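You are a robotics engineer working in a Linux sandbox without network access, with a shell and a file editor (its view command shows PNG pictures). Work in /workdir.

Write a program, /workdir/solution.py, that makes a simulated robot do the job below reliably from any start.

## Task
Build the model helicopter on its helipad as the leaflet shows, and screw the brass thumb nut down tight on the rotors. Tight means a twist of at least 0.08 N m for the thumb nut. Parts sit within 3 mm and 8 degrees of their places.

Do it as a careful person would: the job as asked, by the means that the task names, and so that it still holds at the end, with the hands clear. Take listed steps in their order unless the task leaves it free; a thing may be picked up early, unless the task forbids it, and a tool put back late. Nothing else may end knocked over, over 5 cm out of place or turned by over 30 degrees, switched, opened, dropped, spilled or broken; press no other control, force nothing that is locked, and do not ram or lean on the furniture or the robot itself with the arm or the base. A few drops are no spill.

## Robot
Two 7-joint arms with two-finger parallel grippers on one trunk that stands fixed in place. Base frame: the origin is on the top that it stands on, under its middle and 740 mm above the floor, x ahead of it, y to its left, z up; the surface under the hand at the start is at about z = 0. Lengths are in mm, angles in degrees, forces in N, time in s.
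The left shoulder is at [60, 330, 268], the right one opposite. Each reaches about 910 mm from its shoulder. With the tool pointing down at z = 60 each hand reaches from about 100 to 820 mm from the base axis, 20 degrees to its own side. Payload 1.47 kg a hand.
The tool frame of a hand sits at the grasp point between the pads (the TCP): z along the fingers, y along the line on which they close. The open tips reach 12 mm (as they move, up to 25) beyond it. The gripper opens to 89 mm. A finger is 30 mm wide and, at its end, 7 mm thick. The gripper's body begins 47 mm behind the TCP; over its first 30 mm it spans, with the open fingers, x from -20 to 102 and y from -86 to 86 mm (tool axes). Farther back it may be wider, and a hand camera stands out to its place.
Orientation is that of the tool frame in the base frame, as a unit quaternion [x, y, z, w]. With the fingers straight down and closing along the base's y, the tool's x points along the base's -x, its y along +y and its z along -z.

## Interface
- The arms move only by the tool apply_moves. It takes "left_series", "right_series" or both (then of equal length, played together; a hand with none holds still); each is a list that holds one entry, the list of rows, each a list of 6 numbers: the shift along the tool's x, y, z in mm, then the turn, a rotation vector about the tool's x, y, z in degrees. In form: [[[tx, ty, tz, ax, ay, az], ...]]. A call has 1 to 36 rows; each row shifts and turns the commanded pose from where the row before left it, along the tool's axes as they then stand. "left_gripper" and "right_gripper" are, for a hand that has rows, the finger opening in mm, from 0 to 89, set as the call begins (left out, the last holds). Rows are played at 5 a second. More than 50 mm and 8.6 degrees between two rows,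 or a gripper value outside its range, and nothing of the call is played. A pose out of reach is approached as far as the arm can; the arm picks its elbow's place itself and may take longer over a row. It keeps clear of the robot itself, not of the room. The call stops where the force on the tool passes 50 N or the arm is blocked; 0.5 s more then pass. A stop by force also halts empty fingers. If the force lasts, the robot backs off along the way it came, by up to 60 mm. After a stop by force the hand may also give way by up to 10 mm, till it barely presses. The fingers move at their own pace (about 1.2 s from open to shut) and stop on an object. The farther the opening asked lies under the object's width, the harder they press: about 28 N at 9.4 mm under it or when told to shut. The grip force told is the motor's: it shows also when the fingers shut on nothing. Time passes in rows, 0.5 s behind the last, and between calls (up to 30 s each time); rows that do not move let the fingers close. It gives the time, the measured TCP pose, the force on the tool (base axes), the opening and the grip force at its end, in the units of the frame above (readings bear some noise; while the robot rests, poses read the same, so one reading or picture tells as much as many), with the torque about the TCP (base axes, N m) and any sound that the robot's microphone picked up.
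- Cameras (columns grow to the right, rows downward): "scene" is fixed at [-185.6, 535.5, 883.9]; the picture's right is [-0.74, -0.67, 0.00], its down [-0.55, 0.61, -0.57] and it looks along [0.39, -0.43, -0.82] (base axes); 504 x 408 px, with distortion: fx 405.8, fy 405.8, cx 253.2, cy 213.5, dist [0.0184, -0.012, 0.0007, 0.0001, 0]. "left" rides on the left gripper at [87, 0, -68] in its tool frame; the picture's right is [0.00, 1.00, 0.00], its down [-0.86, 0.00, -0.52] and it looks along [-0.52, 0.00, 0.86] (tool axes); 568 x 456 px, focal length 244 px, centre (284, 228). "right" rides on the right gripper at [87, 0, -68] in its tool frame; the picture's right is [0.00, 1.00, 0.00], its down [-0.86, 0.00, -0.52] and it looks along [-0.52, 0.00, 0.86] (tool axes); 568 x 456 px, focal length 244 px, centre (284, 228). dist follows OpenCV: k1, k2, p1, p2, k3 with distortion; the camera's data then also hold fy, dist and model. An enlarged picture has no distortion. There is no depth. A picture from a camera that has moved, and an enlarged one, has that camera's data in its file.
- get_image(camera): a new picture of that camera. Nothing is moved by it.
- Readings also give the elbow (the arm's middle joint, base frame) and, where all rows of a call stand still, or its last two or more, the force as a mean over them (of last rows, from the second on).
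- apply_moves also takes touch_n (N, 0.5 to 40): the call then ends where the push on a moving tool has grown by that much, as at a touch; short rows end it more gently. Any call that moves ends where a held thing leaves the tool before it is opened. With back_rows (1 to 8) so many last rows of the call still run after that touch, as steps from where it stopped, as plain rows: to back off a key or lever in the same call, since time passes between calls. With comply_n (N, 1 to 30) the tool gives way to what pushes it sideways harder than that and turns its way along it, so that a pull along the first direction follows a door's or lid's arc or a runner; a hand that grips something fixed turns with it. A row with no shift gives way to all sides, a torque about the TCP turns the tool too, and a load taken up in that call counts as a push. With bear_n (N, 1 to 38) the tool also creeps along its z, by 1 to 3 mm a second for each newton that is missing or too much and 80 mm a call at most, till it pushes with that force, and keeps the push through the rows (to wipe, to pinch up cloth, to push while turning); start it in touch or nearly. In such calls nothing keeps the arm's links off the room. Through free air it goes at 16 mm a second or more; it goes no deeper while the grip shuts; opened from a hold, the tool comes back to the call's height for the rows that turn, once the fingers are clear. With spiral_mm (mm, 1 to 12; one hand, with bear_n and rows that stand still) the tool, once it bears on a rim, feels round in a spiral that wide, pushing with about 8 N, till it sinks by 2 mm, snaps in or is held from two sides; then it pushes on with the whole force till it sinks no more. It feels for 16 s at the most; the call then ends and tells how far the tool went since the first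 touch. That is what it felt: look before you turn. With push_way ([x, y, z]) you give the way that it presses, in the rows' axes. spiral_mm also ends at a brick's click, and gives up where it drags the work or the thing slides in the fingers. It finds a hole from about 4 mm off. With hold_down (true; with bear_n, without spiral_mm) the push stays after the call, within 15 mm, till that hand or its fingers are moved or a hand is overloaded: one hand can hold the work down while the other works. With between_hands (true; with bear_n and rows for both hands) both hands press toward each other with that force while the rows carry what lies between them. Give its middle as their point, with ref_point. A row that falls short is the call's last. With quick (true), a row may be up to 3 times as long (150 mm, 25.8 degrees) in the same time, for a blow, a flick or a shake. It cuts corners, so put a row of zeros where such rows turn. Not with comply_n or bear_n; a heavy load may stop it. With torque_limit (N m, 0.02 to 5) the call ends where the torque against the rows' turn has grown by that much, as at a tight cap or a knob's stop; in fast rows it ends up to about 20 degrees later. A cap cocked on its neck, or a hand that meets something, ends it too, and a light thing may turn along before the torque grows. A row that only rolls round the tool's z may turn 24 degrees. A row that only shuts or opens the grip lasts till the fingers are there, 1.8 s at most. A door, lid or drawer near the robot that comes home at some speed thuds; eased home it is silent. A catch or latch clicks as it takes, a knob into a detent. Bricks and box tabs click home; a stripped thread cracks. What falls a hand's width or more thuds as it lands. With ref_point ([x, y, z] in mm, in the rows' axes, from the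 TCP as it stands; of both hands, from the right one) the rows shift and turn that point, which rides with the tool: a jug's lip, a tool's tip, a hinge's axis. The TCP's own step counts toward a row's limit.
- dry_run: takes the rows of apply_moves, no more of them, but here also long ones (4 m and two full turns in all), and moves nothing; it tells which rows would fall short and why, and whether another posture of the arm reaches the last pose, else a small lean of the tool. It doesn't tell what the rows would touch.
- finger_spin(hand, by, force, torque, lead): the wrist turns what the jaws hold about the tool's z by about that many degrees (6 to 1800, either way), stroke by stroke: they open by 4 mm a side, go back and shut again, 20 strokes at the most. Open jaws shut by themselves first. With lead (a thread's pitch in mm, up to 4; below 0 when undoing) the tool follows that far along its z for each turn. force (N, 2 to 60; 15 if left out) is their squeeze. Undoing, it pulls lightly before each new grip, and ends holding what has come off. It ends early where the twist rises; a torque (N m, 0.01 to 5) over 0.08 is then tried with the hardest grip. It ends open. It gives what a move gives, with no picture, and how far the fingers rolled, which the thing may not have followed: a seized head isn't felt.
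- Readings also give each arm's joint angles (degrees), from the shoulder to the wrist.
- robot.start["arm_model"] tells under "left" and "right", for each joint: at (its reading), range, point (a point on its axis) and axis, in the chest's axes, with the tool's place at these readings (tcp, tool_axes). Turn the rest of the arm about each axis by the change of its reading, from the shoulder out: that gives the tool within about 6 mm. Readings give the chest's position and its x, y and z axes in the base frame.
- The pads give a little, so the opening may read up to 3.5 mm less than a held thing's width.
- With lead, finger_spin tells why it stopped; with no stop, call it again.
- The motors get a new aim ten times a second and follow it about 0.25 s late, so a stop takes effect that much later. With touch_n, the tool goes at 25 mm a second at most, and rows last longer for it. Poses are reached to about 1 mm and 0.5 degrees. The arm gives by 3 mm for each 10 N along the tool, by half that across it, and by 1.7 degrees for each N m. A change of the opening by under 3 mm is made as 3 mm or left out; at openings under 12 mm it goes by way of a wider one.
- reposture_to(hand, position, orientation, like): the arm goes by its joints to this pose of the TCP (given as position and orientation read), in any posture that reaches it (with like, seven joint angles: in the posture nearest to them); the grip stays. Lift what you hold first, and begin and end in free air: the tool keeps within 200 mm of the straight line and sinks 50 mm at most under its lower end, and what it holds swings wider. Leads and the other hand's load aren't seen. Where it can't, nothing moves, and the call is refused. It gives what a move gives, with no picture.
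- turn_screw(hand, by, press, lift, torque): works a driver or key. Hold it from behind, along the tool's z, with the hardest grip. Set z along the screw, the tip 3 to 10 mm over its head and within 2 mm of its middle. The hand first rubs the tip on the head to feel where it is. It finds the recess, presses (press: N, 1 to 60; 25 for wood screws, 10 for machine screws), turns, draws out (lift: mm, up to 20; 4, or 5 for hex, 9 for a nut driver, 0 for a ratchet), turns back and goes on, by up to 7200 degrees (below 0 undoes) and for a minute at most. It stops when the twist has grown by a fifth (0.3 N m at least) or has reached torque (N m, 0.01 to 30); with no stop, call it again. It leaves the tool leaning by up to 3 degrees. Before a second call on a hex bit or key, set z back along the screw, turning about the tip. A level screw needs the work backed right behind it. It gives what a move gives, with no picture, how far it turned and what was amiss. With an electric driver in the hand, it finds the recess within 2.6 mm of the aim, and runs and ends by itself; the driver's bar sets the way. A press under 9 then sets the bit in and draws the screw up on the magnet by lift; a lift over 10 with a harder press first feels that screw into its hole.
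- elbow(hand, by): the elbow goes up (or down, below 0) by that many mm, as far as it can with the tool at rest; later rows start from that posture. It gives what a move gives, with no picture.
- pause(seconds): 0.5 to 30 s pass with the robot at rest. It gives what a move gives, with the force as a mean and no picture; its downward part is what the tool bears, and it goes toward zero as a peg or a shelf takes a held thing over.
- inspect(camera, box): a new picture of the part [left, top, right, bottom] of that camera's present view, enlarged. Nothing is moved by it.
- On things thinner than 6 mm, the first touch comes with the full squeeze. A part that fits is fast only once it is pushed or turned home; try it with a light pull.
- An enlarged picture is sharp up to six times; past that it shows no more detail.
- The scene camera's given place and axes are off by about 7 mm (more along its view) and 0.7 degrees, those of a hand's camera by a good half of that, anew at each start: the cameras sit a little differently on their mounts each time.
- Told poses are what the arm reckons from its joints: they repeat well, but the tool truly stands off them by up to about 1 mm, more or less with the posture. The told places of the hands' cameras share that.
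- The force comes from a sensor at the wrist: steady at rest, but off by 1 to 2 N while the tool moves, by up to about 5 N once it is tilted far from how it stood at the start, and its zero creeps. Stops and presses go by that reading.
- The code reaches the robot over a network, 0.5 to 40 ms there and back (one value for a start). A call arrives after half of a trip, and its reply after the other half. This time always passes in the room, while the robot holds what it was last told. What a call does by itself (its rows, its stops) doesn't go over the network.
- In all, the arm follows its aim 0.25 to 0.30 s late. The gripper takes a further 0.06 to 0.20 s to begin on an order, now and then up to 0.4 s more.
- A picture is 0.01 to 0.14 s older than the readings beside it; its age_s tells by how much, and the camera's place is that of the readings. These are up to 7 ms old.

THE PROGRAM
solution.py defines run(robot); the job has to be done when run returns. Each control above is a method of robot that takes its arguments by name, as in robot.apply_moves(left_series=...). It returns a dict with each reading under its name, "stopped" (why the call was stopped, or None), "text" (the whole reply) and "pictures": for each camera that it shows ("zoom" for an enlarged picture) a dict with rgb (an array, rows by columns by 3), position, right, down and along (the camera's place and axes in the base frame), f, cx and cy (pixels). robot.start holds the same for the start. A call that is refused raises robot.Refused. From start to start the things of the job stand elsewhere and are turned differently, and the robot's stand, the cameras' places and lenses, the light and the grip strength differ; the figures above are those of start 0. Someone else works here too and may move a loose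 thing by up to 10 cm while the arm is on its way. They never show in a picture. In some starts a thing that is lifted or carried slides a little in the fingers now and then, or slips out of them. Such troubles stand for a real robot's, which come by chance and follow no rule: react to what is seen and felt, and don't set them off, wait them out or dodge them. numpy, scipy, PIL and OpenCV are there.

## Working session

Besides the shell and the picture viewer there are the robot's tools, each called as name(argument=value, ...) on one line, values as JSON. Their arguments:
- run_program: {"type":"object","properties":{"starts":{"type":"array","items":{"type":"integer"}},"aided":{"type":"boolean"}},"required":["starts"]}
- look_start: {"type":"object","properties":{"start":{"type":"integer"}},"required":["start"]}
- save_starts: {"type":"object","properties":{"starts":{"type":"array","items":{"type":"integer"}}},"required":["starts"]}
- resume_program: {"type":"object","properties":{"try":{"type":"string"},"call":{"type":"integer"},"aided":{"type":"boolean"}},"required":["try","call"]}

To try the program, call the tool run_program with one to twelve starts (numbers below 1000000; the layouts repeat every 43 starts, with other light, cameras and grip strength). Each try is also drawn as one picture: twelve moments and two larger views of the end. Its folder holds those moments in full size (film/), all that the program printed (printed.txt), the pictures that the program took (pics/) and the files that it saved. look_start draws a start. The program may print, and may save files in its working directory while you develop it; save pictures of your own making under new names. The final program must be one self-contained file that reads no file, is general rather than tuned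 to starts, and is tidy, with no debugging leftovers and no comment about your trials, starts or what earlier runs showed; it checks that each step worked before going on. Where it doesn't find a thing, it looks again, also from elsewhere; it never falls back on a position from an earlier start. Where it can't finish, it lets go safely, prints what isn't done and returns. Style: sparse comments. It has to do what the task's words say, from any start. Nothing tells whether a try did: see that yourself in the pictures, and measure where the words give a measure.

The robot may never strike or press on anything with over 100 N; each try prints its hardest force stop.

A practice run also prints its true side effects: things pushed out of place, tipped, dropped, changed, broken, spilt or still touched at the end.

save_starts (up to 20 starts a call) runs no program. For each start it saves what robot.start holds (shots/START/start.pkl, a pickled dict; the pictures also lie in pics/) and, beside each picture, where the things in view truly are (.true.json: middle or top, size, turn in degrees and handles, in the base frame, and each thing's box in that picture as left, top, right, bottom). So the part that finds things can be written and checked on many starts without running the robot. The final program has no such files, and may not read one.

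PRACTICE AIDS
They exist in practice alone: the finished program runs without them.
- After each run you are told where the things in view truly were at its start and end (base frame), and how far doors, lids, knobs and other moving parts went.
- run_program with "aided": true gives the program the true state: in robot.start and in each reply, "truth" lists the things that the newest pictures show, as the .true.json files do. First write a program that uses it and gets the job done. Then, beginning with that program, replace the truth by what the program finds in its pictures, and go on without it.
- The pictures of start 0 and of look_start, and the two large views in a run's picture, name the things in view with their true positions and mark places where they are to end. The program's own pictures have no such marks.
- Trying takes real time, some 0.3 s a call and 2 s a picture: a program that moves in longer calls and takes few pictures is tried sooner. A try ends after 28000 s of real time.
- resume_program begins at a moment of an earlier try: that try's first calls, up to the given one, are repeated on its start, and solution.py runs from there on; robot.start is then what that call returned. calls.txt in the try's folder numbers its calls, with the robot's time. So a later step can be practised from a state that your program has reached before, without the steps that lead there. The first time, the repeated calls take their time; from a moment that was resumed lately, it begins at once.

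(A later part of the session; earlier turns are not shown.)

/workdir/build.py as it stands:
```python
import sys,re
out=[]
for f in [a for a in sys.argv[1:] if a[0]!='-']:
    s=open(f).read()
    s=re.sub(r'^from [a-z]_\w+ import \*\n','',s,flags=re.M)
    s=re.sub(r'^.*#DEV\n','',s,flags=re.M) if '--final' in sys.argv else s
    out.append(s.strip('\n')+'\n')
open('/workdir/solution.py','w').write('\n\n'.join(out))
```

```bash
cd /workdir; cat src/d_arm.py src/e_room.py
```

```text
from c_vision import *

DOWN = np.diag([-1.0, 1.0, -1.0])


class Trouble(Exception):
    """A step did not work."""


class Arm:
    """One arm: its kinematics, its latest readings, its camera and its moves."""

    def __init__(self, robot, side, readings):
        self.robot, self.side, self.readings = robot, side, readings
        model = robot.start["arm_model"][side]
        chest = pose(readings["chest position"], np.array(readings["chest axes"]).T)
        self.zero, self.range = np.array(model["at"]), np.array(model["range"])
        self.pivots, self.axes = apply(chest, model["point"]), unit(np.array(model["axis"]) @ chest[:3, :3].T)
        self.tip = chest @ pose(model["tcp"], Rotation.from_matrix(np.array(model["tool_axes"]).T).as_matrix())
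        self.base, self.sign = self.pivots[0], self.axes[0, 2]
        self.aim, self.mount, self.load, self.span = self.tool, np.eye(4), None, 0
        self.rest = np.array([25.0, -22, 0, 55, 0, 95, 0])

    def read(self, name):
        return np.array(self.readings[f"{self.side}_{name}"], float)

    @property
    def tool(self):
        return pose(self.read("position"), Rotation.from_quat(self.read("orientation")).as_matrix())

    @property
    def joints(self):
        return self.read("joint angles")

    @property
    def width(self):
        return float(self.read("gripper_width"))

    @property
    def holding(self):
        return self.load is not None and self.width > self.span - min(4, self.span / 2)

    def forward(self, q):
        """The tool pose and each joint's pivot and axis."""
        turns = Rotation.from_rotvec(self.axes * np.radians(q - self.zero)[:, None]).as_matrix()
        R, t, pivots, axes = np.eye(3), np.zeros(3), [], []
        for turn, p, a in zip(turns, self.pivots, self.axes):
            pivots.append(R @ p + t)
            axes.append(R @ a)
            R = R @ turn
            t = pivots[-1] - R @ p
        return pose(t, R) @ self.tip, np.array(pivots), np.array(axes)

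    def balls(self, q):
        """Rows of x, y, z, radius that cover the arm: 9 up to the elbow, 9 to the wrist, the rest for the hand."""
        T, (shoulder, _, upper, elbow, _, wrist, _), axes = self.forward(q)
        fore = axes[4] * np.sign(axes[4] @ (wrist - elbow))
        out = [(shoulder - Z * h, r) for h, r in ((255, 64), (180, 48), (100, 48))]
        out += [(shoulder + (upper - shoulder) * t + axes[1] * self.sign * o, r) for t, o, r in
                ((0, -20, 54), (0, 85, 52), (0.25, 88, 50), (0.47, 80, 50), (0.5, 10, 52), (0.75, 0, 52))]
        out += [(elbow - axes[3] * self.sign * o, 48) for o in (0, 70)]
        out += [(wrist - fore * d - axes[j] * self.sign * o, r) for d, j, o, r in
                ((312, 3, 65, 48), (242, 3, 20, 48), (172, 3, 0, 45), (112, 5, 20, 45), (57, 5, 60, 38),
                 (0, 5, 65, 40), (0, 5, 0, 42))]
        out += [(apply(T, p), r) for p, r in (((0, 0, -255), 42), ((0, 0, -205), 42), ((0, 0, -155), 42),
                                              ((0, 0, -105), 45), ((0, 42, -60), 32), ((0, -42, -60), 32),
                                              ((0, 0, -5), 35), ((85, 0, -82), 26), ((60, 0, -125), 20))]
        return np.array([(*p, r) for p, r in out])

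    def solve(self, T, seed, held=None):
        """Joint angles near the seed for a tool pose, one joint being held as it is, or None."""
        q, free = np.array(seed, float), [j for j in range(7) if j != held]
        for _ in range(20):
            now, pivots, axes = self.forward(q)
            error = np.r_[(T[:3, 3] - now[:3, 3]) / 300, np.radians(rotvec(T[:3, :3] @ now[:3, :3].T))]
            if np.abs(error).max() < 1e-3:
                q = (q + 180) % 360 - 180
                within = np.all((q > self.range[:, 0] + 8) & (q < self.range[:, 1] - 8)) and 30 < q[3] < 169
                return q if within else None
            J = np.c_[np.cross(axes, now[:3, 3] - pivots) / 300, axes].T[:, free]
            step = np.degrees(J.T @ np.linalg.solve(J @ J.T + 3e-4 * np.eye(6), error))
            q[free] += step * min(1, 30 / np.abs(step[:-1]).max())
        return None

    def postures(self, T):
        """Elbow-up postures for a tool pose; those with the wrist flipped, which reach nearer, come last."""
        wrist = T[:3, 3] - 247 * T[:3, 2] - self.base
        bearing = self.sign * np.degrees(np.arctan2(wrist[1], wrist[0]))
        seeds = [(2, [0, -15, 0, 125, 0, 70]), (2, [-35, -15, 35, 125, 20, 70]), (2, [35, -15, -35, 125, -20, 70]),
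                 (4, [-50, -15, 50, 140, -158, -40]), (4, [50, -15, -50, 140, 158, -40])]
        for held, seed in seeds if np.linalg.norm(wrist) < 720 else ():
            seed = np.r_[seed, 0] + np.eye(7)[0] * bearing
            twist = self.forward(seed)[0][:3, :3].T @ T[:3, :3]
            roll = np.degrees(np.arctan2(twist[1, 0] - twist[0, 1], twist[0, 0] + twist[1, 1]))
            seed[6] = roll * np.sign(self.axes[6] @ self.tip[:3, 2])
            q = self.solve(T, seed, held)
            if q is not None and abs(q[2]) > 90:
                q[:3] = (q[0] % 360 - 180, -q[1], q[2] % 360 - 180)
            if q is not None and abs(q[0]) < 150 and self.forward(q)[1][3, 2] > 300:
                yield q

    def call(self, name, **arguments):
        reply = getattr(self.robot, name)(**arguments)
        self.readings.update(reply)
        return reply

    def rows(self, goal, step):
        start = self.aim
        shift, turn = goal[:3, 3] - start[:3, 3], rotvec(start[:3, :3].T @ goal[:3, :3])
        n = int(max(1, np.ceil(np.linalg.norm(shift) / step), np.ceil(np.linalg.norm(turn) / min(8, step))))
        return [np.r_[(start[:3, :3] @ rot(turn, i / n)).T @ shift / n, turn / n].tolist() for i in range(n)]

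    def play(self, rows, opening=None, **options):
        if opening is not None:
            options[f"{self.side}_gripper"] = float(np.clip(opening, 0, 89))
        return self.call("apply_moves", **{f"{self.side}_series": [rows]}, **options)

    def move(self, goal, step=30, **options):
        """Moves in a straight line; returns why it was stopped, or None."""
        rows = self.rows(goal, step)
        for i in range(0, len(rows), 36):
            stopped = self.play(rows[i:i + 36], **options)["stopped"]
            if stopped:
                self.aim = self.tool
                return stopped
        self.aim = goal
        return None

    def falls_short(self, goals):
        """Whether the robot would refuse to go through these poses."""
        steps = [inv(a) @ b for a, b in zip([self.aim] + goals, goals)]
        reply = self.robot.dry_run(**{f"{self.side}_series": [[np.r_[T[:3, 3], rotvec(T)].tolist() for T in steps]]})
        return "would fall short" in reply["text"]

    def grip(self, opening):
        self.play([[0.0] * 6], opening)

    def release(self, by):
        self.load = None
        self.grip(self.width + by)

    def swing(self, q, goal=None):
        """Turns the joints evenly to q, in shorter stretches where the robot refuses a long one."""
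        start, done = self.joints, 0
        span = np.abs(q - start)[:6].max()
        step = 1 / np.ceil(span / 50 + 1e-6)
        while done < 0.999:
            share = min(1, done + step)
            like = start + (q - start) * share
            T = goal if share > 0.999 and goal is not None else self.forward(like)[0]
            try:
                reply = self.call("reposture_to", hand=self.side, position=T[:3, 3].tolist(), like=like.tolist(),
                                  orientation=Rotation.from_matrix(T[:3, :3]).as_quat().tolist())
            except self.robot.Refused as refusal:
                step /= 2
                if step * span < 4:
                    raise Trouble(f"the {self.side} arm finds no way") from refusal
                continue
            self.aim, done = self.tool if reply["stopped"] else T, share
            if reply["stopped"]:
                raise Trouble(f"the {self.side} arm was stopped: {reply['stopped']}")

    def picture(self, centre, half_width):
        """An enlarged picture round a pixel."""
        half = PICTURE / PICTURE[0] * np.clip(half_width, PICTURE[0] / 12, PICTURE[0] / 2)
        centre = np.clip(centre, half, PICTURE - half)
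        box = np.round(np.r_[centre - half, centre + half]).astype(int).tolist()
        return self.robot.inspect(camera=self.side, box=box)["pictures"]["zoom"]

    def view(self, picture):
        return View(picture, self.mount, [(hand_shape(round(self.width)), self.tool)])

    def look(self, pts, border=15):
        """An enlarged view of some points."""
        q = apply(inv(self.tool @ CAMERA @ self.mount), pts)
        q = q[q[:, 2] > 20]
        if not len(q):
            raise Trouble("nothing to see from here")
        u = np.clip(q[:, :2] / q[:, 2:] * FOCAL + PICTURE / 2, 0, PICTURE)
        half = (u.max(0) - u.min(0)) / 2 + border * FOCAL / q[:, 2].mean()
        return self.view(self.picture((u.max(0) + u.min(0)) / 2, np.max(half * PICTURE[0] / PICTURE)))

    def panorama(self):
        """The part of the camera's field that the hand leaves free, enlarged tile by tile."""
        scale, size = 3, (3 * 568, 3 * 296)
        whole = dict(f=FOCAL * scale, cx=284 * scale, cy=228 * scale, rgb=np.zeros((*size[::-1], 3), np.uint8))
        for centre in itertools.product((95, 284, 473), (76, 222)):
            tile = self.picture(centre, 97)
            k = whole["f"] / tile["f"]
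            M = np.array([[k, 0, whole["cx"] - 0.5 - k * (tile["cx"] - 0.5)],
                          [0, k, whole["cy"] - 0.5 - k * (tile["cy"] - 0.5)]])
            cv2.warpAffine(tile["rgb"], M, size, whole["rgb"], borderMode=cv2.BORDER_TRANSPARENT)
        return self.view({**tile, **whole})
from d_arm import *


def ball_gap(a, b):
    return (np.linalg.norm(a[:, None, :3] - b[:, :3], axis=2) - a[:, None, 3] - b[:, 3]).min()


def sighting(point, distance, yaw, lean, aside=0):
    """A tool pose from which the camera has the point in the field that the hand leaves free."""
    R = rot(Z, yaw) @ rot(Y, lean) @ DOWN
    return pose(point - R @ (rot(X, aside) @ rot(Y, -15) @ Z * distance + CAMERA[:3, 3]), R)


class Room:
    """What stands where, and how the arms get about without meeting it."""

    def __init__(self, robot):
        readings = dict(robot.start)
        self.arms = [Arm(robot, side, readings) for side in ("left", "right")]
        self.things, self.plinths = {}, [(PLINTH, pose(arm.base * (1, 1, 0))) for arm in self.arms]
        self.wall = max(510, np.max(self.arms[0].balls(self.arms[0].joints) @ (0, 1, 0, 1)) + 10)
        self.floor = 122

    def other(self, arm):
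        return self.arms[arm is self.arms[0]]

    def standing(self, *without):
        return [thing for name, thing in self.things.items() if name not in without]

    def obstacles(self, *without):
        return [TABLE, TRUNK] + self.plinths + self.standing(*without)

    def arm_gaps(self, arm, q, idle):
        """The room to spare between the arm and the idle arm, itself, the wall and the things."""
        own, other = arm.balls(q), self.other(arm).balls(idle)
        things = min(np.min(shape.distance(apply(inv(T), own[9:21, :3])) - own[9:21, 3])
                     for shape, T in [TABLE, TRUNK] + self.standing())
        return np.array([min(ball_gap(own[9:], other[3:]), ball_gap(own[9:21], other[:3])),
                         min(ball_gap(own[15:], own[3:9]), ball_gap(own[15:21], own[:3])),
                         ball_gap(own[11:15], own[23:]), self.wall - np.max(own[3:, 1] + own[3:, 3]), things])

    def posture(self, arm, T, near=None):
        """A clear posture for a tool pose, or None; with near, one that follows on from those joint angles."""
        options = arm.postures(T) if near is None else (arm.solve(T, near, held) for held in (2, None))
        idle = self.other(arm).rest
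        return next((q for q in options if q is not None and self.arm_gaps(arm, q, idle).min() > 15), None)

    def hand_gap(self, T, opening, load, enough=30):
        """The room to spare round a hand and its load on their way through the air."""
        bodies = [(hand_shape(round(opening)), T)] + ([(load[0], T @ load[1])] if load else [])
        return min(min(gap(shape, P, self.obstacles(), enough), apply(P, shape.points)[:, 2].min() - self.floor + 18)
                   for shape, P in bodies)

    def spare(self, arm, q):
        return np.r_[self.arm_gaps(arm, q, self.other(arm).joints), self.hand_gap(arm.forward(q)[0], arm.width, arm.load)]

    def travel(self, arm, q, goal=None):
        """Takes the arm to a posture by the most direct way that is clear."""
        def lifted(joints, by):
            T = shifted(arm.forward(joints)[0], Z * by)
            return arm.solve(T, joints)

        def tightest(legs):
            for a, b in zip(legs, legs[1:]):
                for share in np.linspace(0, 1, int(np.abs(b - a).max() / 6) + 3)[1:]:
                    yield self.spare(arm, a + (b - a) * share)

        start = arm.joints
        needed = np.min([(12, 10, 10, 8, 12, 18), self.spare(arm, start) - 4, self.spare(arm, q) - 4], 0)
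        middle = np.r_[(start[0] + q[0]) / 2, -25, 0, 105, 0, 100, (start[6] + q[6]) / 2]
        ways = [[]]
        for by in (70, 160):
            up, down = lifted(start, by), lifted(q, by)
            ways += [[down], [up], [up, down]]
        ways += [[middle], [up, middle], [middle, down], [up, middle, down], [arm.rest], [up, arm.rest, down]]
        for way in ways:
            if all(via is not None for via in way) and all(np.all(r >= needed) for r in tightest([start, *way, q])):
                for via in way:
                    arm.swing(via)
                arm.swing(q, goal)
                return
        raise Trouble(f"no clear way for the {arm.side} arm")

    def retire(self, arm):
        if np.abs(arm.joints - arm.rest)[[1, 3]].max() > 8:
            self.travel(arm, arm.rest)

    def go(self, arm, T, q):
        self.retire(self.other(arm))
        self.travel(arm, q, T)

    def in_sight(self, arm, q, pts, without):
        """The share of the points that no arm or thing hides from the camera."""
        eye = apply(arm.forward(q)[0], CAMERA[:3, 3])
        balls = np.vstack([arm.balls(q)[:18], self.other(arm).balls(self.other(arm).rest)])
        t = np.clip((balls[:, :3] - eye) @ (pts - eye).T / np.sum((pts - eye) ** 2, 1), 0, 1)
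        hidden = (np.linalg.norm(eye + t[..., None] * (pts - eye) - balls[:, None, :3], axis=2) < balls[:, 3:]).any(0)
        for shape, T in self.standing("board", *without):
            hidden |= shape.hides(apply(inv(T), pts), apply(inv(T), eye))
        return 1 - hidden.mean()

    def observe(self, pts, name=None, earlier=(), arms=None, leans=(15, 0, -12, 35), yaws=range(0, 360, 45)):
        """A view of some points, taken from a direction well apart from those of the earlier views."""
        middle = (pts.min(0) + pts.max(0)) / 2
        distance = np.clip(2 * np.linalg.norm(pts - middle, axis=1).max(), 225, 330)
        options = []
        for arm, yaw, lean, aside in itertools.product(arms or self.arms, yaws, leans, (0, -22, 22)):
            T = sighting(middle, distance, yaw, lean, aside)
            apart = min([angle(apply(T, CAMERA[:3, 3]) - middle, view.eye - middle) for view in earlier] + [38])
            way = np.linalg.norm(T[:3, 3] - arm.tool[:3, 3]) + np.linalg.norm(rotvec(arm.tool.T @ T))
            options.append((way + 25 * (38 - apart) + 2 * abs(aside) + 2 * abs(lean - 8), len(options), arm, T))
        found = []
        for cost, index, arm, T in sorted(options):
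            if found and cost > min(found)[0] or len(found) > 15:
                break
            q = self.posture(arm, T) if self.hand_gap(T, arm.width, arm.load) > 20 else None
            if q is not None:
                cost += 300 * (q[5] < 0) + 1500 * (1 - self.in_sight(arm, q, pts[::len(pts) // 40 + 1], [name]))
                found.append((cost + 0.5 * np.abs(q - arm.joints).max(), index, arm, T, q))
        for _, _, arm, T, q in sorted(found):
            try:
                self.go(arm, T, q)
                return arm.look(pts, 25)
            except Trouble:
                continue
        raise Trouble("no place to look from")
```

```bash
cd /workdir; cat src/g_plan.py; cat dev/debug.py; cat mk.sh
```

```text
from f_find import *

# In the leaflet's order: each part's support, its seat on that, and how far the pins or the mast reach into it.
STEPS = {"gear": ("helipad", (50, 0, 18), 17), "cabin": ("helipad", (53, 0, 33), 9), "boom": ("cabin", (-102, 0, 24), 9),
         "canopy": ("cabin", (47, 0, 16), 9), "cowl": ("cabin", (-7, 0, 42), 68), "fin": ("boom", (-54.5, 0, 15), 9),
         "rotor": ("cabin", (-3, 0, 58), 52), "spacer": ("cabin", (-3, 0, 72), 38),
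         "second rotor": ("cabin", (-3, 0, 84), 26), "nut": ("cabin", (-3, 0, 104.4), 5.6)}

# A grip closes along an axis on a patch that is given by its middle and half sizes.
Grip = collections.namedtuple("Grip", "axis middle half width cost")
GRIPS = {"gear": [Grip(X, (0, 0, 11), (0, 9, 4), 54, 0), Grip(Y, (0, 0, 3.5), (12, 0, 1), 56, 20)]
         + [Grip(Y, (x, y, 3.5), (4, 0, 1), 6, 45) for x in (-37, 37) for y in (-25, 25)],
         "cabin": [Grip(Y, (18, 0, 31), (10, 0, 9), 44, 0), Grip(Y, (-24, 0, 31), (10, 0, 9), 44, 5),
                   Grip(X, (-3, 0, 38), (0, 12, 3), 64, 40)],
         "boom": [Grip(Y, (46, 0, 8), (10, 0, 5), 22, 0), Grip(Y, (10, 0, 8), (12, 0, 5), 21, 15),
                  Grip(Z, (8, 0, 7.5), (12, 8, 0), 15, 20), Grip(Z, (-27, 17, 11), (8, 6, 0), 3, 40),
                  Grip(Z, (-27, -17, 11), (8, 6, 0), 3, 40)],
         "canopy": [Grip(Y, (0, 0, 7), (12, 0, 4), 41.5, 0), Grip(X, (0, 0, 7), (0, 8, 4), 34, 0)],
         "fin": [Grip(Y, (3, 0, 7), (11, 0, 4), 14, 0), Grip(Y, (-3, 0, 25), (7, 0, 6), 6, 15),
                 Grip(rot(Y, -10.3) @ X, (2, 0, 10), (0, 3, 7), 29.7, 25)],
         "cowl": [Grip(Y, (0, 0, 10), (12, 0, 5), 34, 0), Grip(X, (0, 0, 10), (0, 9, 5), 52, 8)],
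         "rotor": [Grip(Y, (0, 0, 8), (0, 0, 5), 22, 0), Grip(Z, (0, 0, 7), (7, 7, 0), 14, 10),
                   Grip(Z, (31, 0, 9.5), (10, 5, 0), 3, 30), Grip(Z, (-31, 0, 9.5), (10, 5, 0), 3, 30)],
         "spacer": [Grip(rot(Z, a) @ Y, (0, 0, 7), (0, 0, 4), 16, 0) for a in range(0, 180, 15)],
         "nut": [Grip(rot(Z, a) @ Y, (0, 0, 8.5), (0, 0, 3.5), 25.5, 0) for a in range(0, 180, 15)]}

# pick is the tool's pose in the room, tool its pose on the part once the jaws are shut.
Hold = collections.namedtuple("Hold", "cost grip pick tool")
Plan = collections.namedtuple("Plan", "cost arm hold opening goal")


@functools.lru_cache(maxsize=None)
def hand_corners(width):
    """The outermost points of the hand while it lets go of something."""
    pts = np.vstack([hand_shape(width + more).points for more in (0, 12)])
    return pts[ConvexHull(pts).vertices]


def by_pose(method):
    """Remembers a planner's answers for poses that are much the same."""
    def remembered(self, key, T, *more):
        entry = method, key, *np.round(T[:3, :3] * 40).flat, *np.round(T[:3, 3] / 15)
        if entry not in self.memory:
            self.memory[entry] = method(self, key, T, *more)
        return self.memory[entry]
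    return remembered


class Planner(Bench):
    """Chooses the arm and the hold for a part, and where to set it down if it can't go straight on."""

    def seat(self, name):
        support, place, _ = STEPS[name]
        return self.things[support][1] @ pose(place)

    def hindrances(self, name):
        return self.standing(name, "board") + self.plinths + [TRUNK]

    def holds(self, name, for_seat):
        """The ways in which the jaws can close on the part as it lies with their tips clear of the ground."""
        T, found = self.things[name][1], []
        tips = np.array([(side, 0, depth) for side in (0, -4, 4, -8, 8, -11, 11) for depth in np.arange(-3, 12, 0.75)])
        for grip in GRIPS[kind_of(name)]:
            patch = np.unique(list(itertools.product(*np.linspace(-1, 1, 5) * np.array(grip.half)[:, None])), axis=0)
            corners = tips[:, None] + [(x, y * (grip.width / 2 + t), 0) for x in range(-15, 16, 5) for y in (-1, 1)
                                       for t in (0, 7)]
            down = X if grip.axis[2] > 0.9 else unit(grip.axis * grip.axis[2] - Z)
            for y, turn, roll in itertools.product((grip.axis, -grip.axis), range(0, 360, 10), (0, -12, 12)):
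                z = rot(y, turn) @ down
                if (T[:3, :3] @ z)[2] > -0.5 or for_seat and z[2] > -0.8:
                    continue
                R = np.c_[np.cross(y, z), y, z]
                taken = T[:3, :3] @ R @ rot(X, roll)
                world = apply(T, grip.middle) + corners @ taken.T
                fits = np.min(world[..., 2] - self.ground(world, -2), 1) > 1.3
                if for_seat:
                    fits &= np.min(grip.middle[2] + corners @ R[2], 1) > 1.5
                across = (patch @ R)[None] - tips[:, None]
                cover = np.mean((np.abs(across[..., 0]) < 13) & (across[..., 2] < -0.4), 1)
                cost = grip.cost + 60 * (1 - cover) + np.abs(tips[:, 0]) + 0.3 * tips[:, 2] + 3 * abs(roll)
                cost += 0.012 * angle(taken[:, 2], -Z) ** 2 + 0.35 * angle(taken[:, 1] * (1, 1, 0), taken[:, 1])
                cost += 0.5 * angle(z, -Z) * for_seat
                cost[~fits | (cover < 0.35)] = np.inf
                cheapest = cost.reshape(7, -1).argmin(1) + np.arange(7) * len(tips) // 7
                for k in {*cheapest, *(cheapest - 4)[cheapest % 20 >= 4], *(cheapest - 10)[cheapest % 20 >= 10]}:
                    if np.isfinite(cost[k]):
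                        tcp = tips[k] - Z * fingertip(grip.width)
                        found.append(Hold(cost[k], grip, pose(apply(T, grip.middle) + taken @ tcp, taken),
                                          pose(grip.middle + R @ tcp, R)))
        return sorted(found, key=lambda hold: hold.cost)

    def hover(self, T, way, least, load=None):
        """The pose back along a way from T at which the hand is high enough to travel."""
        lowest = apply(T, hand_shape(20).points)[:, 2].min()
        if load:
            lowest = min(lowest, apply(T @ load[1], load[0].points)[:, 2].min())
        return shifted(T, way * least + Z * max(0, self.floor + 4 - lowest - way[2] * least))

    @by_pose
    def effort(self, arm, T, top):
        """How awkward it is for an arm to come down from the top pose to T; infinite if it can't."""
        q = self.posture(arm, T)
        if q is None or self.posture(arm, top, q) is None:
            return np.inf
        leeway = np.minimum(q - arm.range[:, 0], arm.range[:, 1] - q)
        spare = self.arm_gaps(arm, q, self.other(arm).rest).min()
        far = np.linalg.norm((T[:3, 3] - arm.base)[:2])
        return 30 * (q[5] < 0) + np.sum(np.maximum(0, 22 - leeway)) + 0.6 * max(0, 40 - spare) + abs(far - 380) / 30

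    def opening_for(self, name, hold, top):
        """The cost of the tightness round a part, and how wide to open for it."""
        part, others, width = [self.things[name]], self.hindrances(name), round(hold.grip.width)
        solid, best = part + [TABLE, self.things["board"]], (np.inf, None)
        way = [hold.pick @ pose(-Z * back) for back in (0, 12, 30, 50)] + [top]
        if any(gap(hand_shape(width), shifted(hold.pick, Z * up), others, 2) < 1.5 for up in (0, 35, 70, 105)):
            return best
        for more in (16, 10, 6):
            hand, spare = hand_shape(width + more), 12
            if 1.5 * (16 - more) >= best[0] or gap(hand_shape(width + more, False), hold.pick, solid, 4) < 3.5:
                continue
            for T in way:
                spare = gap(hand, T, others, spare)
                if spare < 1.5 or gap(hand, T, solid, 2) < 1:
                    break
            else:
                best = min(best, (0.3 * (12 - spare) ** 2 + 1.5 * (16 - more), width + more))
        return best

    def seating_gap(self, name, T, width):
        """The cost of the tightness round the hand when it sets a part on its seat; infinite if it doesn't fit."""
        others = self.obstacles(name)
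        spare = gap(hand_shape(round(width) + 9, False), T, others, 12)
        if spare < 3.5 or min(gap(hand_shape(round(width) + more), T, others, 2) for more in (0, 9)) < 0.8:
            return np.inf
        return 1.5 * (12 - spare)

    def seating(self, name, arm, hold):
        """The cheapest of the seat's equal poses for this arm and hold, with its cost."""
        seat, options = self.seat(name), [(np.inf, 0, None)]
        for S in likenesses(kind_of(name)):
            T = seat @ S @ hold.tool
            cost = self.effort(arm, T, shifted(T, seat[:3, 2] * (STEPS[name][2] + 60)))
            if name == "nut" and np.isfinite(cost):
                cost += sum(min(40, self.effort(arm, R, R)) for R in (T @ pose(R=rot(Z, by)) for by in (-60, 60))) / 2
            options.append((cost, len(options), S))
        best = np.inf, None
        for cost, _, S in sorted(options):
            if cost < best[0]:
                cost += self.seating_gap(name, seat @ S @ hold.tool, hold.grip.width)
                best = min(best, (cost, S), key=lambda option: option[0])
        return best

    def free_spots(self, name, count=4):
        """Open places on the board, in easy reach."""
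        B, shape = self.things["board"][1], SHAPES[kind_of(name)]
        spots = apply(B, [(x, y, 8) for x in range(-90, 101, 20) for y in range(-330, 331, 20)])
        room = np.min([s.distance(apply(inv(T), spots + 8 * Z)) for s, T in self.standing(name, "board")], 0)
        room = np.minimum(room, np.linalg.norm(spots - apply(B, (95, 257, 8)), axis=1) - 35)
        merit = np.minimum(room, 90 + shape.radius / 3) - 0.12 * np.abs(spots[:, 1]) - 0.2 * np.abs(spots[:, 0] - 350)
        for _ in range(count):
            spot = spots[merit.argmax()]
            merit[np.linalg.norm(spots - spot, axis=1) < 90] = -np.inf
            yield spot

    def releases(self, name, tool, width):
        """The costs of letting a held part go in each attitude, and the heights at which to do it."""
        balance = Balance(kind_of(name))
        lean = np.degrees(np.arccos(np.clip(balance.ups @ -tool[:3, 2], -1, 1)))
        drop = np.maximum(0, 1.5 - np.min(apply(tool, hand_corners(round(width))) @ balance.ups.T, 0) - balance.depth)
        cost = 0.008 * (lean ** 2 + balance.fall ** 2) + 0.3 * balance.fall + 4 * drop + 4 * np.maximum(0, 13 - balance.margin)
        cost += 1.5 * balance.tilt + 60 * (balance.tilt > 10)
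        return np.where((lean < 76) & (drop < 20), cost, np.inf), balance.depth + drop

    def setting_down(self, name, arm, tool, width):
        """The cheapest pose on the board in which this arm can let the part go, with its cost."""
        shape, others, best = SHAPES[kind_of(name)], self.hindrances(name), (np.inf, None)
        costs, heights = self.releases(name, tool, width)
        for k in np.argsort(costs)[:2]:
            cost, P = costs[k], pose(Z * heights[k], swing(Balance(kind_of(name)).ups[k], Z))
            ahead = (P @ tool)[:3, 0] + 2 * (P @ tool)[:3, 2]
            P = pose(R=rot(Z, -np.degrees(np.arctan2(ahead[1], ahead[0])))) @ P
            for (rank, spot), yaw in itertools.product(enumerate(self.spots), range(0, 360, 30)):
                goal = pose(spot, rot(Z, yaw)) @ P
                T = goal @ tool
                total = cost + 4 * rank
                if total < best[0]:
                    total += self.effort(arm, T, self.hover(T, -T[:3, 2], 30))
                if total < best[0] and self.clearance(shape, goal, -15) > -0.5 and gap(shape, goal, others, 30) > 25:
                    spare = min(gap(hand_shape(round(width) + 10), T @ pose(-Z * back), others, 20) for back in (0, 30))
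                    if spare > 10 and total + 20 - spare < best[0]:
                        best = total + 20 - spare, goal
        return best

    def plan(self, name, for_seat, refused=()):
        """The best way to take a part to its seat, or else to a free place; None if there is none."""
        self.memory, self.spots = {}, list(self.free_spots(name))
        holds = self.holds(name, for_seat)
        ahead = [0 if for_seat else self.releases(name, hold.tool, hold.grip.width)[0].min() for hold in holds]
        best, complete = Plan(np.inf, *[None] * 4), 0
        for least, hold in sorted(zip(ahead, holds), key=lambda pair: pair[0] + pair[1].cost):
            if least + hold.cost + 8 >= best.cost or complete > 40:
                break
            top = self.hover(hold.pick, -hold.pick[:3, 2], 50)
            barred = [arm for arm, T in refused if np.linalg.norm(rotvec(inv(T) @ hold.pick)) < 15]
            efforts = {arm: np.inf if arm in barred else self.effort(arm, hold.pick, top) for arm in self.arms}
            if least + hold.cost + min(efforts.values()) >= best.cost:
                continue
            tightness, opening = self.opening_for(name, hold, top)
            for arm, effort in efforts.items():
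                cost = hold.cost + tightness + effort
                if least + cost < best.cost:
                    more, goal = (self.seating(name, arm, hold) if for_seat else
                                  self.setting_down(name, arm, hold.tool, hold.grip.width))
                    complete += goal is not None
                    if cost + more < best.cost:
                        best = Plan(cost + more, arm, hold, opening, goal)
        return best if best.arm else None
import pickle, os, time
np.set_printoptions(precision=1, suppress=True, linewidth=200)
LOG = open("log.txt", "w"); NOTES = [0]
def say(*a): print(*a, file=LOG, flush=True)
def overlay(v, items, others=()):
    im = np.ascontiguousarray((255*(v.rgb[:, :, ::-1]/255.)**.65).astype(np.uint8))
    for (sh, T), col in zip(items, [(255, 0, 255), (0, 255, 255)]):
        k, _ = sh.seen_edges(apply(inv(T), v.eye)); p = apply(T, sh.at[k]); p = p[v.clear(p, others)]
        for u in v.project(p): cv2.circle(im, tuple(int(x) for x in np.round(u*8)), 6, col, -1, cv2.LINE_AA, 3)
    return im
def note(job, tag, name, fit, views, before=None, arm=None):
    NOTES[0] += 1; n = NOTES[0]
    sh = SHAPES[kind_of(name)] if isinstance(name, str) else name; label = name if isinstance(name, str) else ""
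    s = f"#{n} {tag} {label}"
    if fit is not None:
        s += f" s{fit.support:.2f} c{getattr(fit,'tint',0):.2f} n{fit.seen:.0f}"
        if len(fit.supports) > 1: s += f" {np.round(fit.supports, 2).tolist()}"
        if before is not None:
            A = hand_axes(arm.tool) if arm else np.eye(3); piv = apply(inv(before), apply(arm.tool, 20*Z)) if arm else sh.middle if label else on_helipad("cowl")
            s += f" d{(apply(fit.pose, piv)-apply(before, piv))@A} r{rotvec(fit.pose[:3,:3]@before[:3,:3].T)@A}"
        else: s += f" at {apply(fit.pose, sh.middle)} tilt {angle(fit.pose[:3,2], Z):.0f}"
    say(s)
    os.makedirs("n", exist_ok=True)
    for i, v in enumerate(views):
        im = overlay(v, [(sh, fit.pose)] if fit is not None else [])
        cv2.putText(im, f"{n} {tag} {label}", (4, 18), 0, .6, (0, 255, 255), 2); cv2.imwrite(f"n/{n:03d}_{i}.jpg", im)
    key = lambda shape: next((k for k, x in SHAPES.items() if x is shape), None)
    vs = [dict(png=cv2.imencode(".png", v.rgb)[1], f=v.f, c=v.centre, told=v.told, camera=v.camera,
               blockers=[(key(b) or next(w for w in range(90) if hand_shape(w) is b), T) for b, T in v.blockers]) for v in views]
    pickle.dump(dict(tag=tag, name=label, pose=None if fit is None else fit.pose, before=before, views=vs, built=list(job.built),
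                     things={k: T for k, (_, T) in job.things.items()}, tool=arm and arm.tool, wall=job.wall), open(f"n/{n:03d}.pkl", "wb"))
def desc(pl, name, p, seat):
    h = p.hold; T = (pl.seat(name)@p.goal if seat else p.goal)@h.tool; tip = h.tool[:3, :3].T@(apply(h.tool, [0, 0, fingertip(h.grip.width)])-h.grip.middle)
    return f"{'seat' if seat else 'ASIDE'} {p.arm.side[0]} c{p.cost:.0f}/{h.cost:.0f} w{h.grip.width:.0f}+{p.opening-round(h.grip.width)} lean {angle(h.pick[:3,2],-Z):.0f}>{angle(T[:3,2],-Z):.0f} s{tip[0]:.0f} d{tip[2]:.1f} at {pl.things[name][1][:3,3]}"
def checkpoint(job):
    state = dict(things={k: T for k, (_, T) in job.things.items()}, mounts=[a.mount for a in job.arms], clock=job.arms[0].readings["clock"],
                 **{k: getattr(job, k) for k in ("built", "doubtful", "surveys", "wall", "floor", "play", "leads", "merits", "anchor")})
    pickle.dump(state, open(f"cp_{job.built[-1].replace(' ', '_')}.pkl", "wb"))
    say("checkpoint", job.built[-1], state["clock"], "cpu %.0f" % time.process_time())
def restore(job):
    if job.arms[0].readings["clock"] < 1: return False
    state = pickle.load(open(open("/workdir/dev/resume.txt").read().strip(), "rb"))
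    for k, T in state.pop("things").items(): job.put(k, T)
    for a, m in zip(job.arms, state.pop("mounts")): a.mount = m
    job.__dict__.update(state); return True
#!/bin/sh
cd /workdir
if [ "$1" = final ]; then python build.py src/[a-h]_*.py --final; else python build.py src/[a-g]_*.py dev/debug.py src/h_job.py; fi
python -m py_compile solution.py && rm -rf __pycache__
```

```bash
cd /workdir; ls runs | tail -15; cut -c1-220 runs/027_start0/log.txt | head -60
```

```text
024_start8
024_start9
025_start1
026_start1
027_start0
027_start10
027_start11
027_start2
027_start3
027_start4
027_start5
027_start6
027_start7
027_start8
027_start9
{'rotor': 1.02, 'second rotor': 0.99, 'cabin': 1.08, 'boom': 1.02, 'gear': 1.01, 'cowl': 1.01, 'canopy': 0.96, 'nut': 1.05, 'spacer': 0.97, 'fin': 1.01} [202.2 123.5   8.1] [ 0.2  0.3 57.3]
checkpoint helipad 52.1 cpu 23
== gear seat r c13/1 w54+16 lean 0>0 s0 d4.5 at [213.4 335.8   8. ] 52.1
#1 follow gear s0.75 c0.56 n460 d[-1.6 -0.5  0. ] r[ 0.   0.  -0.1]
#2 follow gear s0.19 c0.17 n416 d[-1.5  0.8 -0. ] r[-0.  -0.  -0.3]
!! the gear isn't where it was
#3 examine gear s0.76 c0.63 n863 [0.8, 0.73] at [242.2 330.2  15.5] tilt 0
== gear seat r c13/1 w54+16 lean 0>0 s0 d4.5 at [242.2 330.2   8. ] 98.7
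#4 follow gear s0.81 c0.54 n460 d[-0.2  0.3  0. ] r[0. 0. 0.]
#5 follow gear s0.70 c0.56 n416 d[-1.   0.7  0. ] r[0.  0.  0.1]
grip gear [-0.2  0.6 -0.4] 54.0 54
#6 gripped gear s0.72 c0.53 n414 d[-0.5  0.6 -0. ] r[-0.3 -0.3 -0.2]
#7 held gear s0.69 c0.52 n414 d[-0.5 -1.4  0. ] r[-0.  -0.1  0.1]
#8 pad  s0.88 c0.00 n1109 d[ 1.6  0.6 -0.6] r[-0.   0.1 -0.1]
#9 SLID 0.15 gear s0.40 c0.53 n411 d[-6.2 -1.1  2.2] r[-1.2  6.9 -1.6]
!! the gear isn't seen in the fingers as it should be
!! the gear didn't come up with the hand
#10 examine gear s0.78 c0.82 n847 [0.83, 0.72] at [202.3  74.6  33.4] tilt 0
== gear seat r c6/1 w54+16 lean 0>0 s0 d4.5 at [202.3  74.6  25.9] 135.3
#11 follow gear s0.85 c0.69 n415 d[-0.7 -0.4  0. ] r[0.  0.  0.1]
#12 follow gear s0.72 c0.59 n377 d[-0.8  0.2  0. ] r[ 0.   0.  -0.1]
grip gear [ 0.4  0.5 -0.8] 54.0 54
#13 gripped gear s0.66 c0.50 n414 d[-0.5  0.3 -0.1] r[-0.1 -0.  -0.4]
!! the right arm was stopped: stopped (right hand): the held thing left the tool; the commanded pose is now the measured one
#14 examine gear s0.82 c0.73 n901 [0.81, 0.84] at [223.   85.6  33.3] tilt 0
== gear seat r c37/20 w56+16 lean 0>0 s0 d1.5 at [223.   85.6  25.8] 159.3
#15 follow gear s0.78 c0.70 n447 d[-0.5  0.   0. ] r[-0.  -0.   0.1]
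#16 follow gear s0.63 c0.74 n406 d[-0.8 -0.5  0. ] r[-0.  0. -0.]
grip gear [ 0.1  0.  -0.5] 55.9 56
#17 gripped gear s0.67 c0.66 n413 d[-0.7  0.1  0.5] r[ 0.2  0.1 -0.1]
#18 held gear s0.72 c0.70 n414 d[-0.2 -0.9  0.1] r[-0.1 -0.1 -0.1]
#19 pad  s0.77 c0.00 n714 d[-0.8 -0.4  0.4] r[ 0.2 -0.1  0. ]
#20 held gear s0.75 c0.76 n413 d[0.  0.1 0.1] r[-0.2  0.  -0. ]
#21 pad  s0.75 c0.00 n1467 [0.77, 0.72] d[-0.1 -0.   0.1] r[0. 0. 0.]
 try 0 [-0.2 -0.3  0.6]
  lower 0.1 [-0.2 -0.7  1. ] [-0.3 -0.1] stopped in row 9
#22 pad  s0.80 c0.00 n996 d[ 0.1 -0.3 -0.5] r[-0.  -0.  -0.1]
#23 sits 0.61 0.38 gear s0.77 c0.00 n421 d[-0.3  0.2  0.1] r[ 0.1 -0.   0.1]
checkpoint gear 189.9 cpu 35
== cabin seat l c53/10 w44+16 lean 10>10 s-0 d11.2 at [189.7 462.9   8. ] 189.9
!! no clear way for the left arm
#24 examine cabin s0.84 c0.89 n1233 [0.84, 0.84] at [189.7 463.2  63. ] tilt 0
== cabin seat l c53/10 w44+16 lean 10>10 s-0 d11.2 at [189.7 463.2   8. ] 200.8
!! no clear way for the left arm
#25 examine cabin s0.85 c0.81 n1273 [0.85, 0.86] at [189.6 463.3  63. ] tilt 0
== cabin seat l c53/10 w44+16 lean 10>10 s-0 d11.2 at [189.6 463.3   8. ] 206.0
!! no clear way for the left arm
#26 examine cabin s0.87 c0.82 n1217 [0.86, 0.89] at [189.4 463.2  63. ] tilt 0
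== cabin seat l c53/10 w44+16 lean 10>10 s-0 d11.2 at [189.5 463.2   8. ] 211.6
!! no clear way for the left arm
#27 examine cabin s0.87 c0.83 n1218 [0.88, 0.86] at [189.6 463.1  63. ] tilt 0
== cabin seat l c53/10 w44+16 lean 10>10 s-0 d11.2 at [189.7 463.1   8. ] 217.6
!! no clear way for the left arm
#28 examine cabin s0.87 c0.82 n1222 [0.86, 0.87] at [189.8 463.3  63. ] tilt 0
== cabin seat l c53/10 w44+16 lean 10>10 s-0 d11.2 at [189.8 463.3   8. ] 223.3
!! no clear way for the left arm
#29 examine cabin s0.87 c0.82 n1221 [0.88, 0.86] at [189.7 463.5  63. ] tilt 0
== cabin seat l c53/10 w44+16 lean 10>10 s-0 d11.2 at [189.8 463.5   8. ] 228.8
!! no clear way for the left arm
#30 examine cabin s0.86 c0.82 n1223 [0.86, 0.87] at [189.8 463.6  63. ] tilt 0
```

```bash
cd /workdir; grep -A6 "fingers rolled" runs/027_start2/log.txt | cut -c1-900 | head -30; for n in 3 4 5 7 8 9 10 11; do echo == $n; grep -o "'fingers rolled': [-0-9.]*\|\] *$\|'stopped': [^,]*" runs/027_start$n/log.txt | grep -v "^\]" | tr '\n' ' '; echo; done
```

```text
{'stopped': None, 'clock': 491.0, 'fingers rolled': 720.0, 'strokes': 5, 'pictures': {}} [-0.5  0.7 27.3]
{'stopped': None, 'clock': 542.2, 'fingers rolled': 720.0, 'strokes': 5, 'pictures': {}} [-0.4  0.9 26.8]
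{'stopped': 'the twist at the wrist rose to the torque asked for', 'clock': 600.9, 'fingers rolled': 669.0, 'strokes': 6, 'pictures': {}} [-1.5  0.1 24. ]
clock: 600.9
left_position: [334.0, 201.2, 796.3]
left_orientation: [0.878, -0.196, 0.427, 0.095]
left_ft_force: [-2.6, 0.6, -0.1]
left_mean force: [-2.54, 0.56, -0.2]
left_ft_torque: [-0.05, -0.27, 0.07]
--
fingers rolled: 669.0
strokes: 6
stopped: the twist at the wrist rose to the torque asked for
checkpoint nut 603.6 cpu 43
== 3
'stopped': None 'fingers rolled': 720.0 'stopped': None 'fingers rolled': 720.0 'stopped': 'the twist at the wrist rose to the torque asked for' 'fingers rolled': 669.0 
== 4
'stopped': None 'fingers rolled': 720.0 'stopped': None 'fingers rolled': 720.0 'stopped': 'the twist at the wrist rose to the torque asked for' 'fingers rolled': 677.0 
== 5
'stopped': None 'fingers rolled': 720.0 'stopped': None 'fingers rolled': 720.0 'stopped': 'the twist at the wrist rose to the torque asked for' 'fingers rolled': 678.0 
== 7
'stopped': None 'fingers rolled': 720.0 'stopped': None 'fingers rolled': 720.0 'stopped': 'the twist at the wrist rose to the torque asked for' 'fingers rolled': 692.0 
== 8
'stopped': None 'fingers rolled': 720.0 'stopped': None 'fingers rolled': 720.0 'stopped': 'the twist at the wrist rose to the torque asked for' 'fingers rolled': 674.0 
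== 9
'stopped': None 'fingers rolled': 720.0 'stopped': None 'fingers rolled': 720.0 'stopped': 'the twist at the wrist rose to the torque asked for' 'fingers rolled': 676.0 
== 10
'stopped': None 'fingers rolled': 720.0 'stopped': None 'fingers rolled': 720.0 'stopped': 'the twist at the wrist rose to the torque asked for' 'fingers rolled': 673.0 
== 11
'stopped': None 'fingers rolled': 720.0 'stopped': None 'fingers rolled': 720.0 'stopped': 'the twist at the wrist rose to the torque asked for' 'fingers rolled': 692.0 
```

```bash
cd /workdir; for n in 2 3 4 5 6 7 8 9 10 11; do echo == $n; grep "^!!" runs/027_start$n/log.txt | cut -c1-150 | uniq -c; done
```

```text
== 2
== 3
== 4
== 5
      1 !! the left arm was stopped: stopped (left hand): the held thing left the tool; the commanded pose is now the measured one
      1 !! the right arm was stopped: stopped (right hand): the held thing left the tool; the commanded pose is now the measured one
      1 !! the right hand was held up: stopped in row 1 (right hand): the held thing left the tool; the commanded pose is now the measured one
      1 !! the spacer isn't where it was
      1 !! no clear way for the right arm
== 6
      1 !! the left hand was held up: stopped in row 1 (left hand): the force on the tool changed by as much as was asked; the commanded pose now lies on the 
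      1 !! the left hand was held up: stopped in row 5 (left hand): the force on the tool changed by as much as was asked; the commanded pose now lies on the 
      1 !! the rotor doesn't sit
     11 !! the rotor doesn't go on
== 7
      1 !! the second rotor didn't come up with the hand
== 8
      1 !! the gear isn't seen in the fingers as it should be
      1 !! the right arm was stopped: stopped (right hand): the held thing left the tool; the commanded pose is now the measured one
      2 !! no way to take hold of the gear
      1 !! the left arm was stopped: stopped (left hand): the force on the tool passed its limit at 50 N (the readings are from after the stop); the commanded
      1 !! the left arm was stopped: stopped (left hand): the held thing left the tool; the commanded pose is now the measured one
      1 !! the rotor isn't where it was
      1 !! the rotor didn't come up with the hand
== 9
      1 !! the left hand was held up: stopped in row 1 (left hand): the force on the tool changed by as much as was asked; the commanded pose now lies on the 
== 10
      1 !! the left hand was held up: stopped in row 5 (left hand): the force on the tool changed by as much as was asked; the commanded pose now lies on the 
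      1 !! the fingers don't get round the second rotor
      2 !! the second rotor doesn't go on
      1 !! the right hand was held up: stopped in row 4 (right hand): the held thing left the tool; the commanded pose is now the measured one
== 11
```

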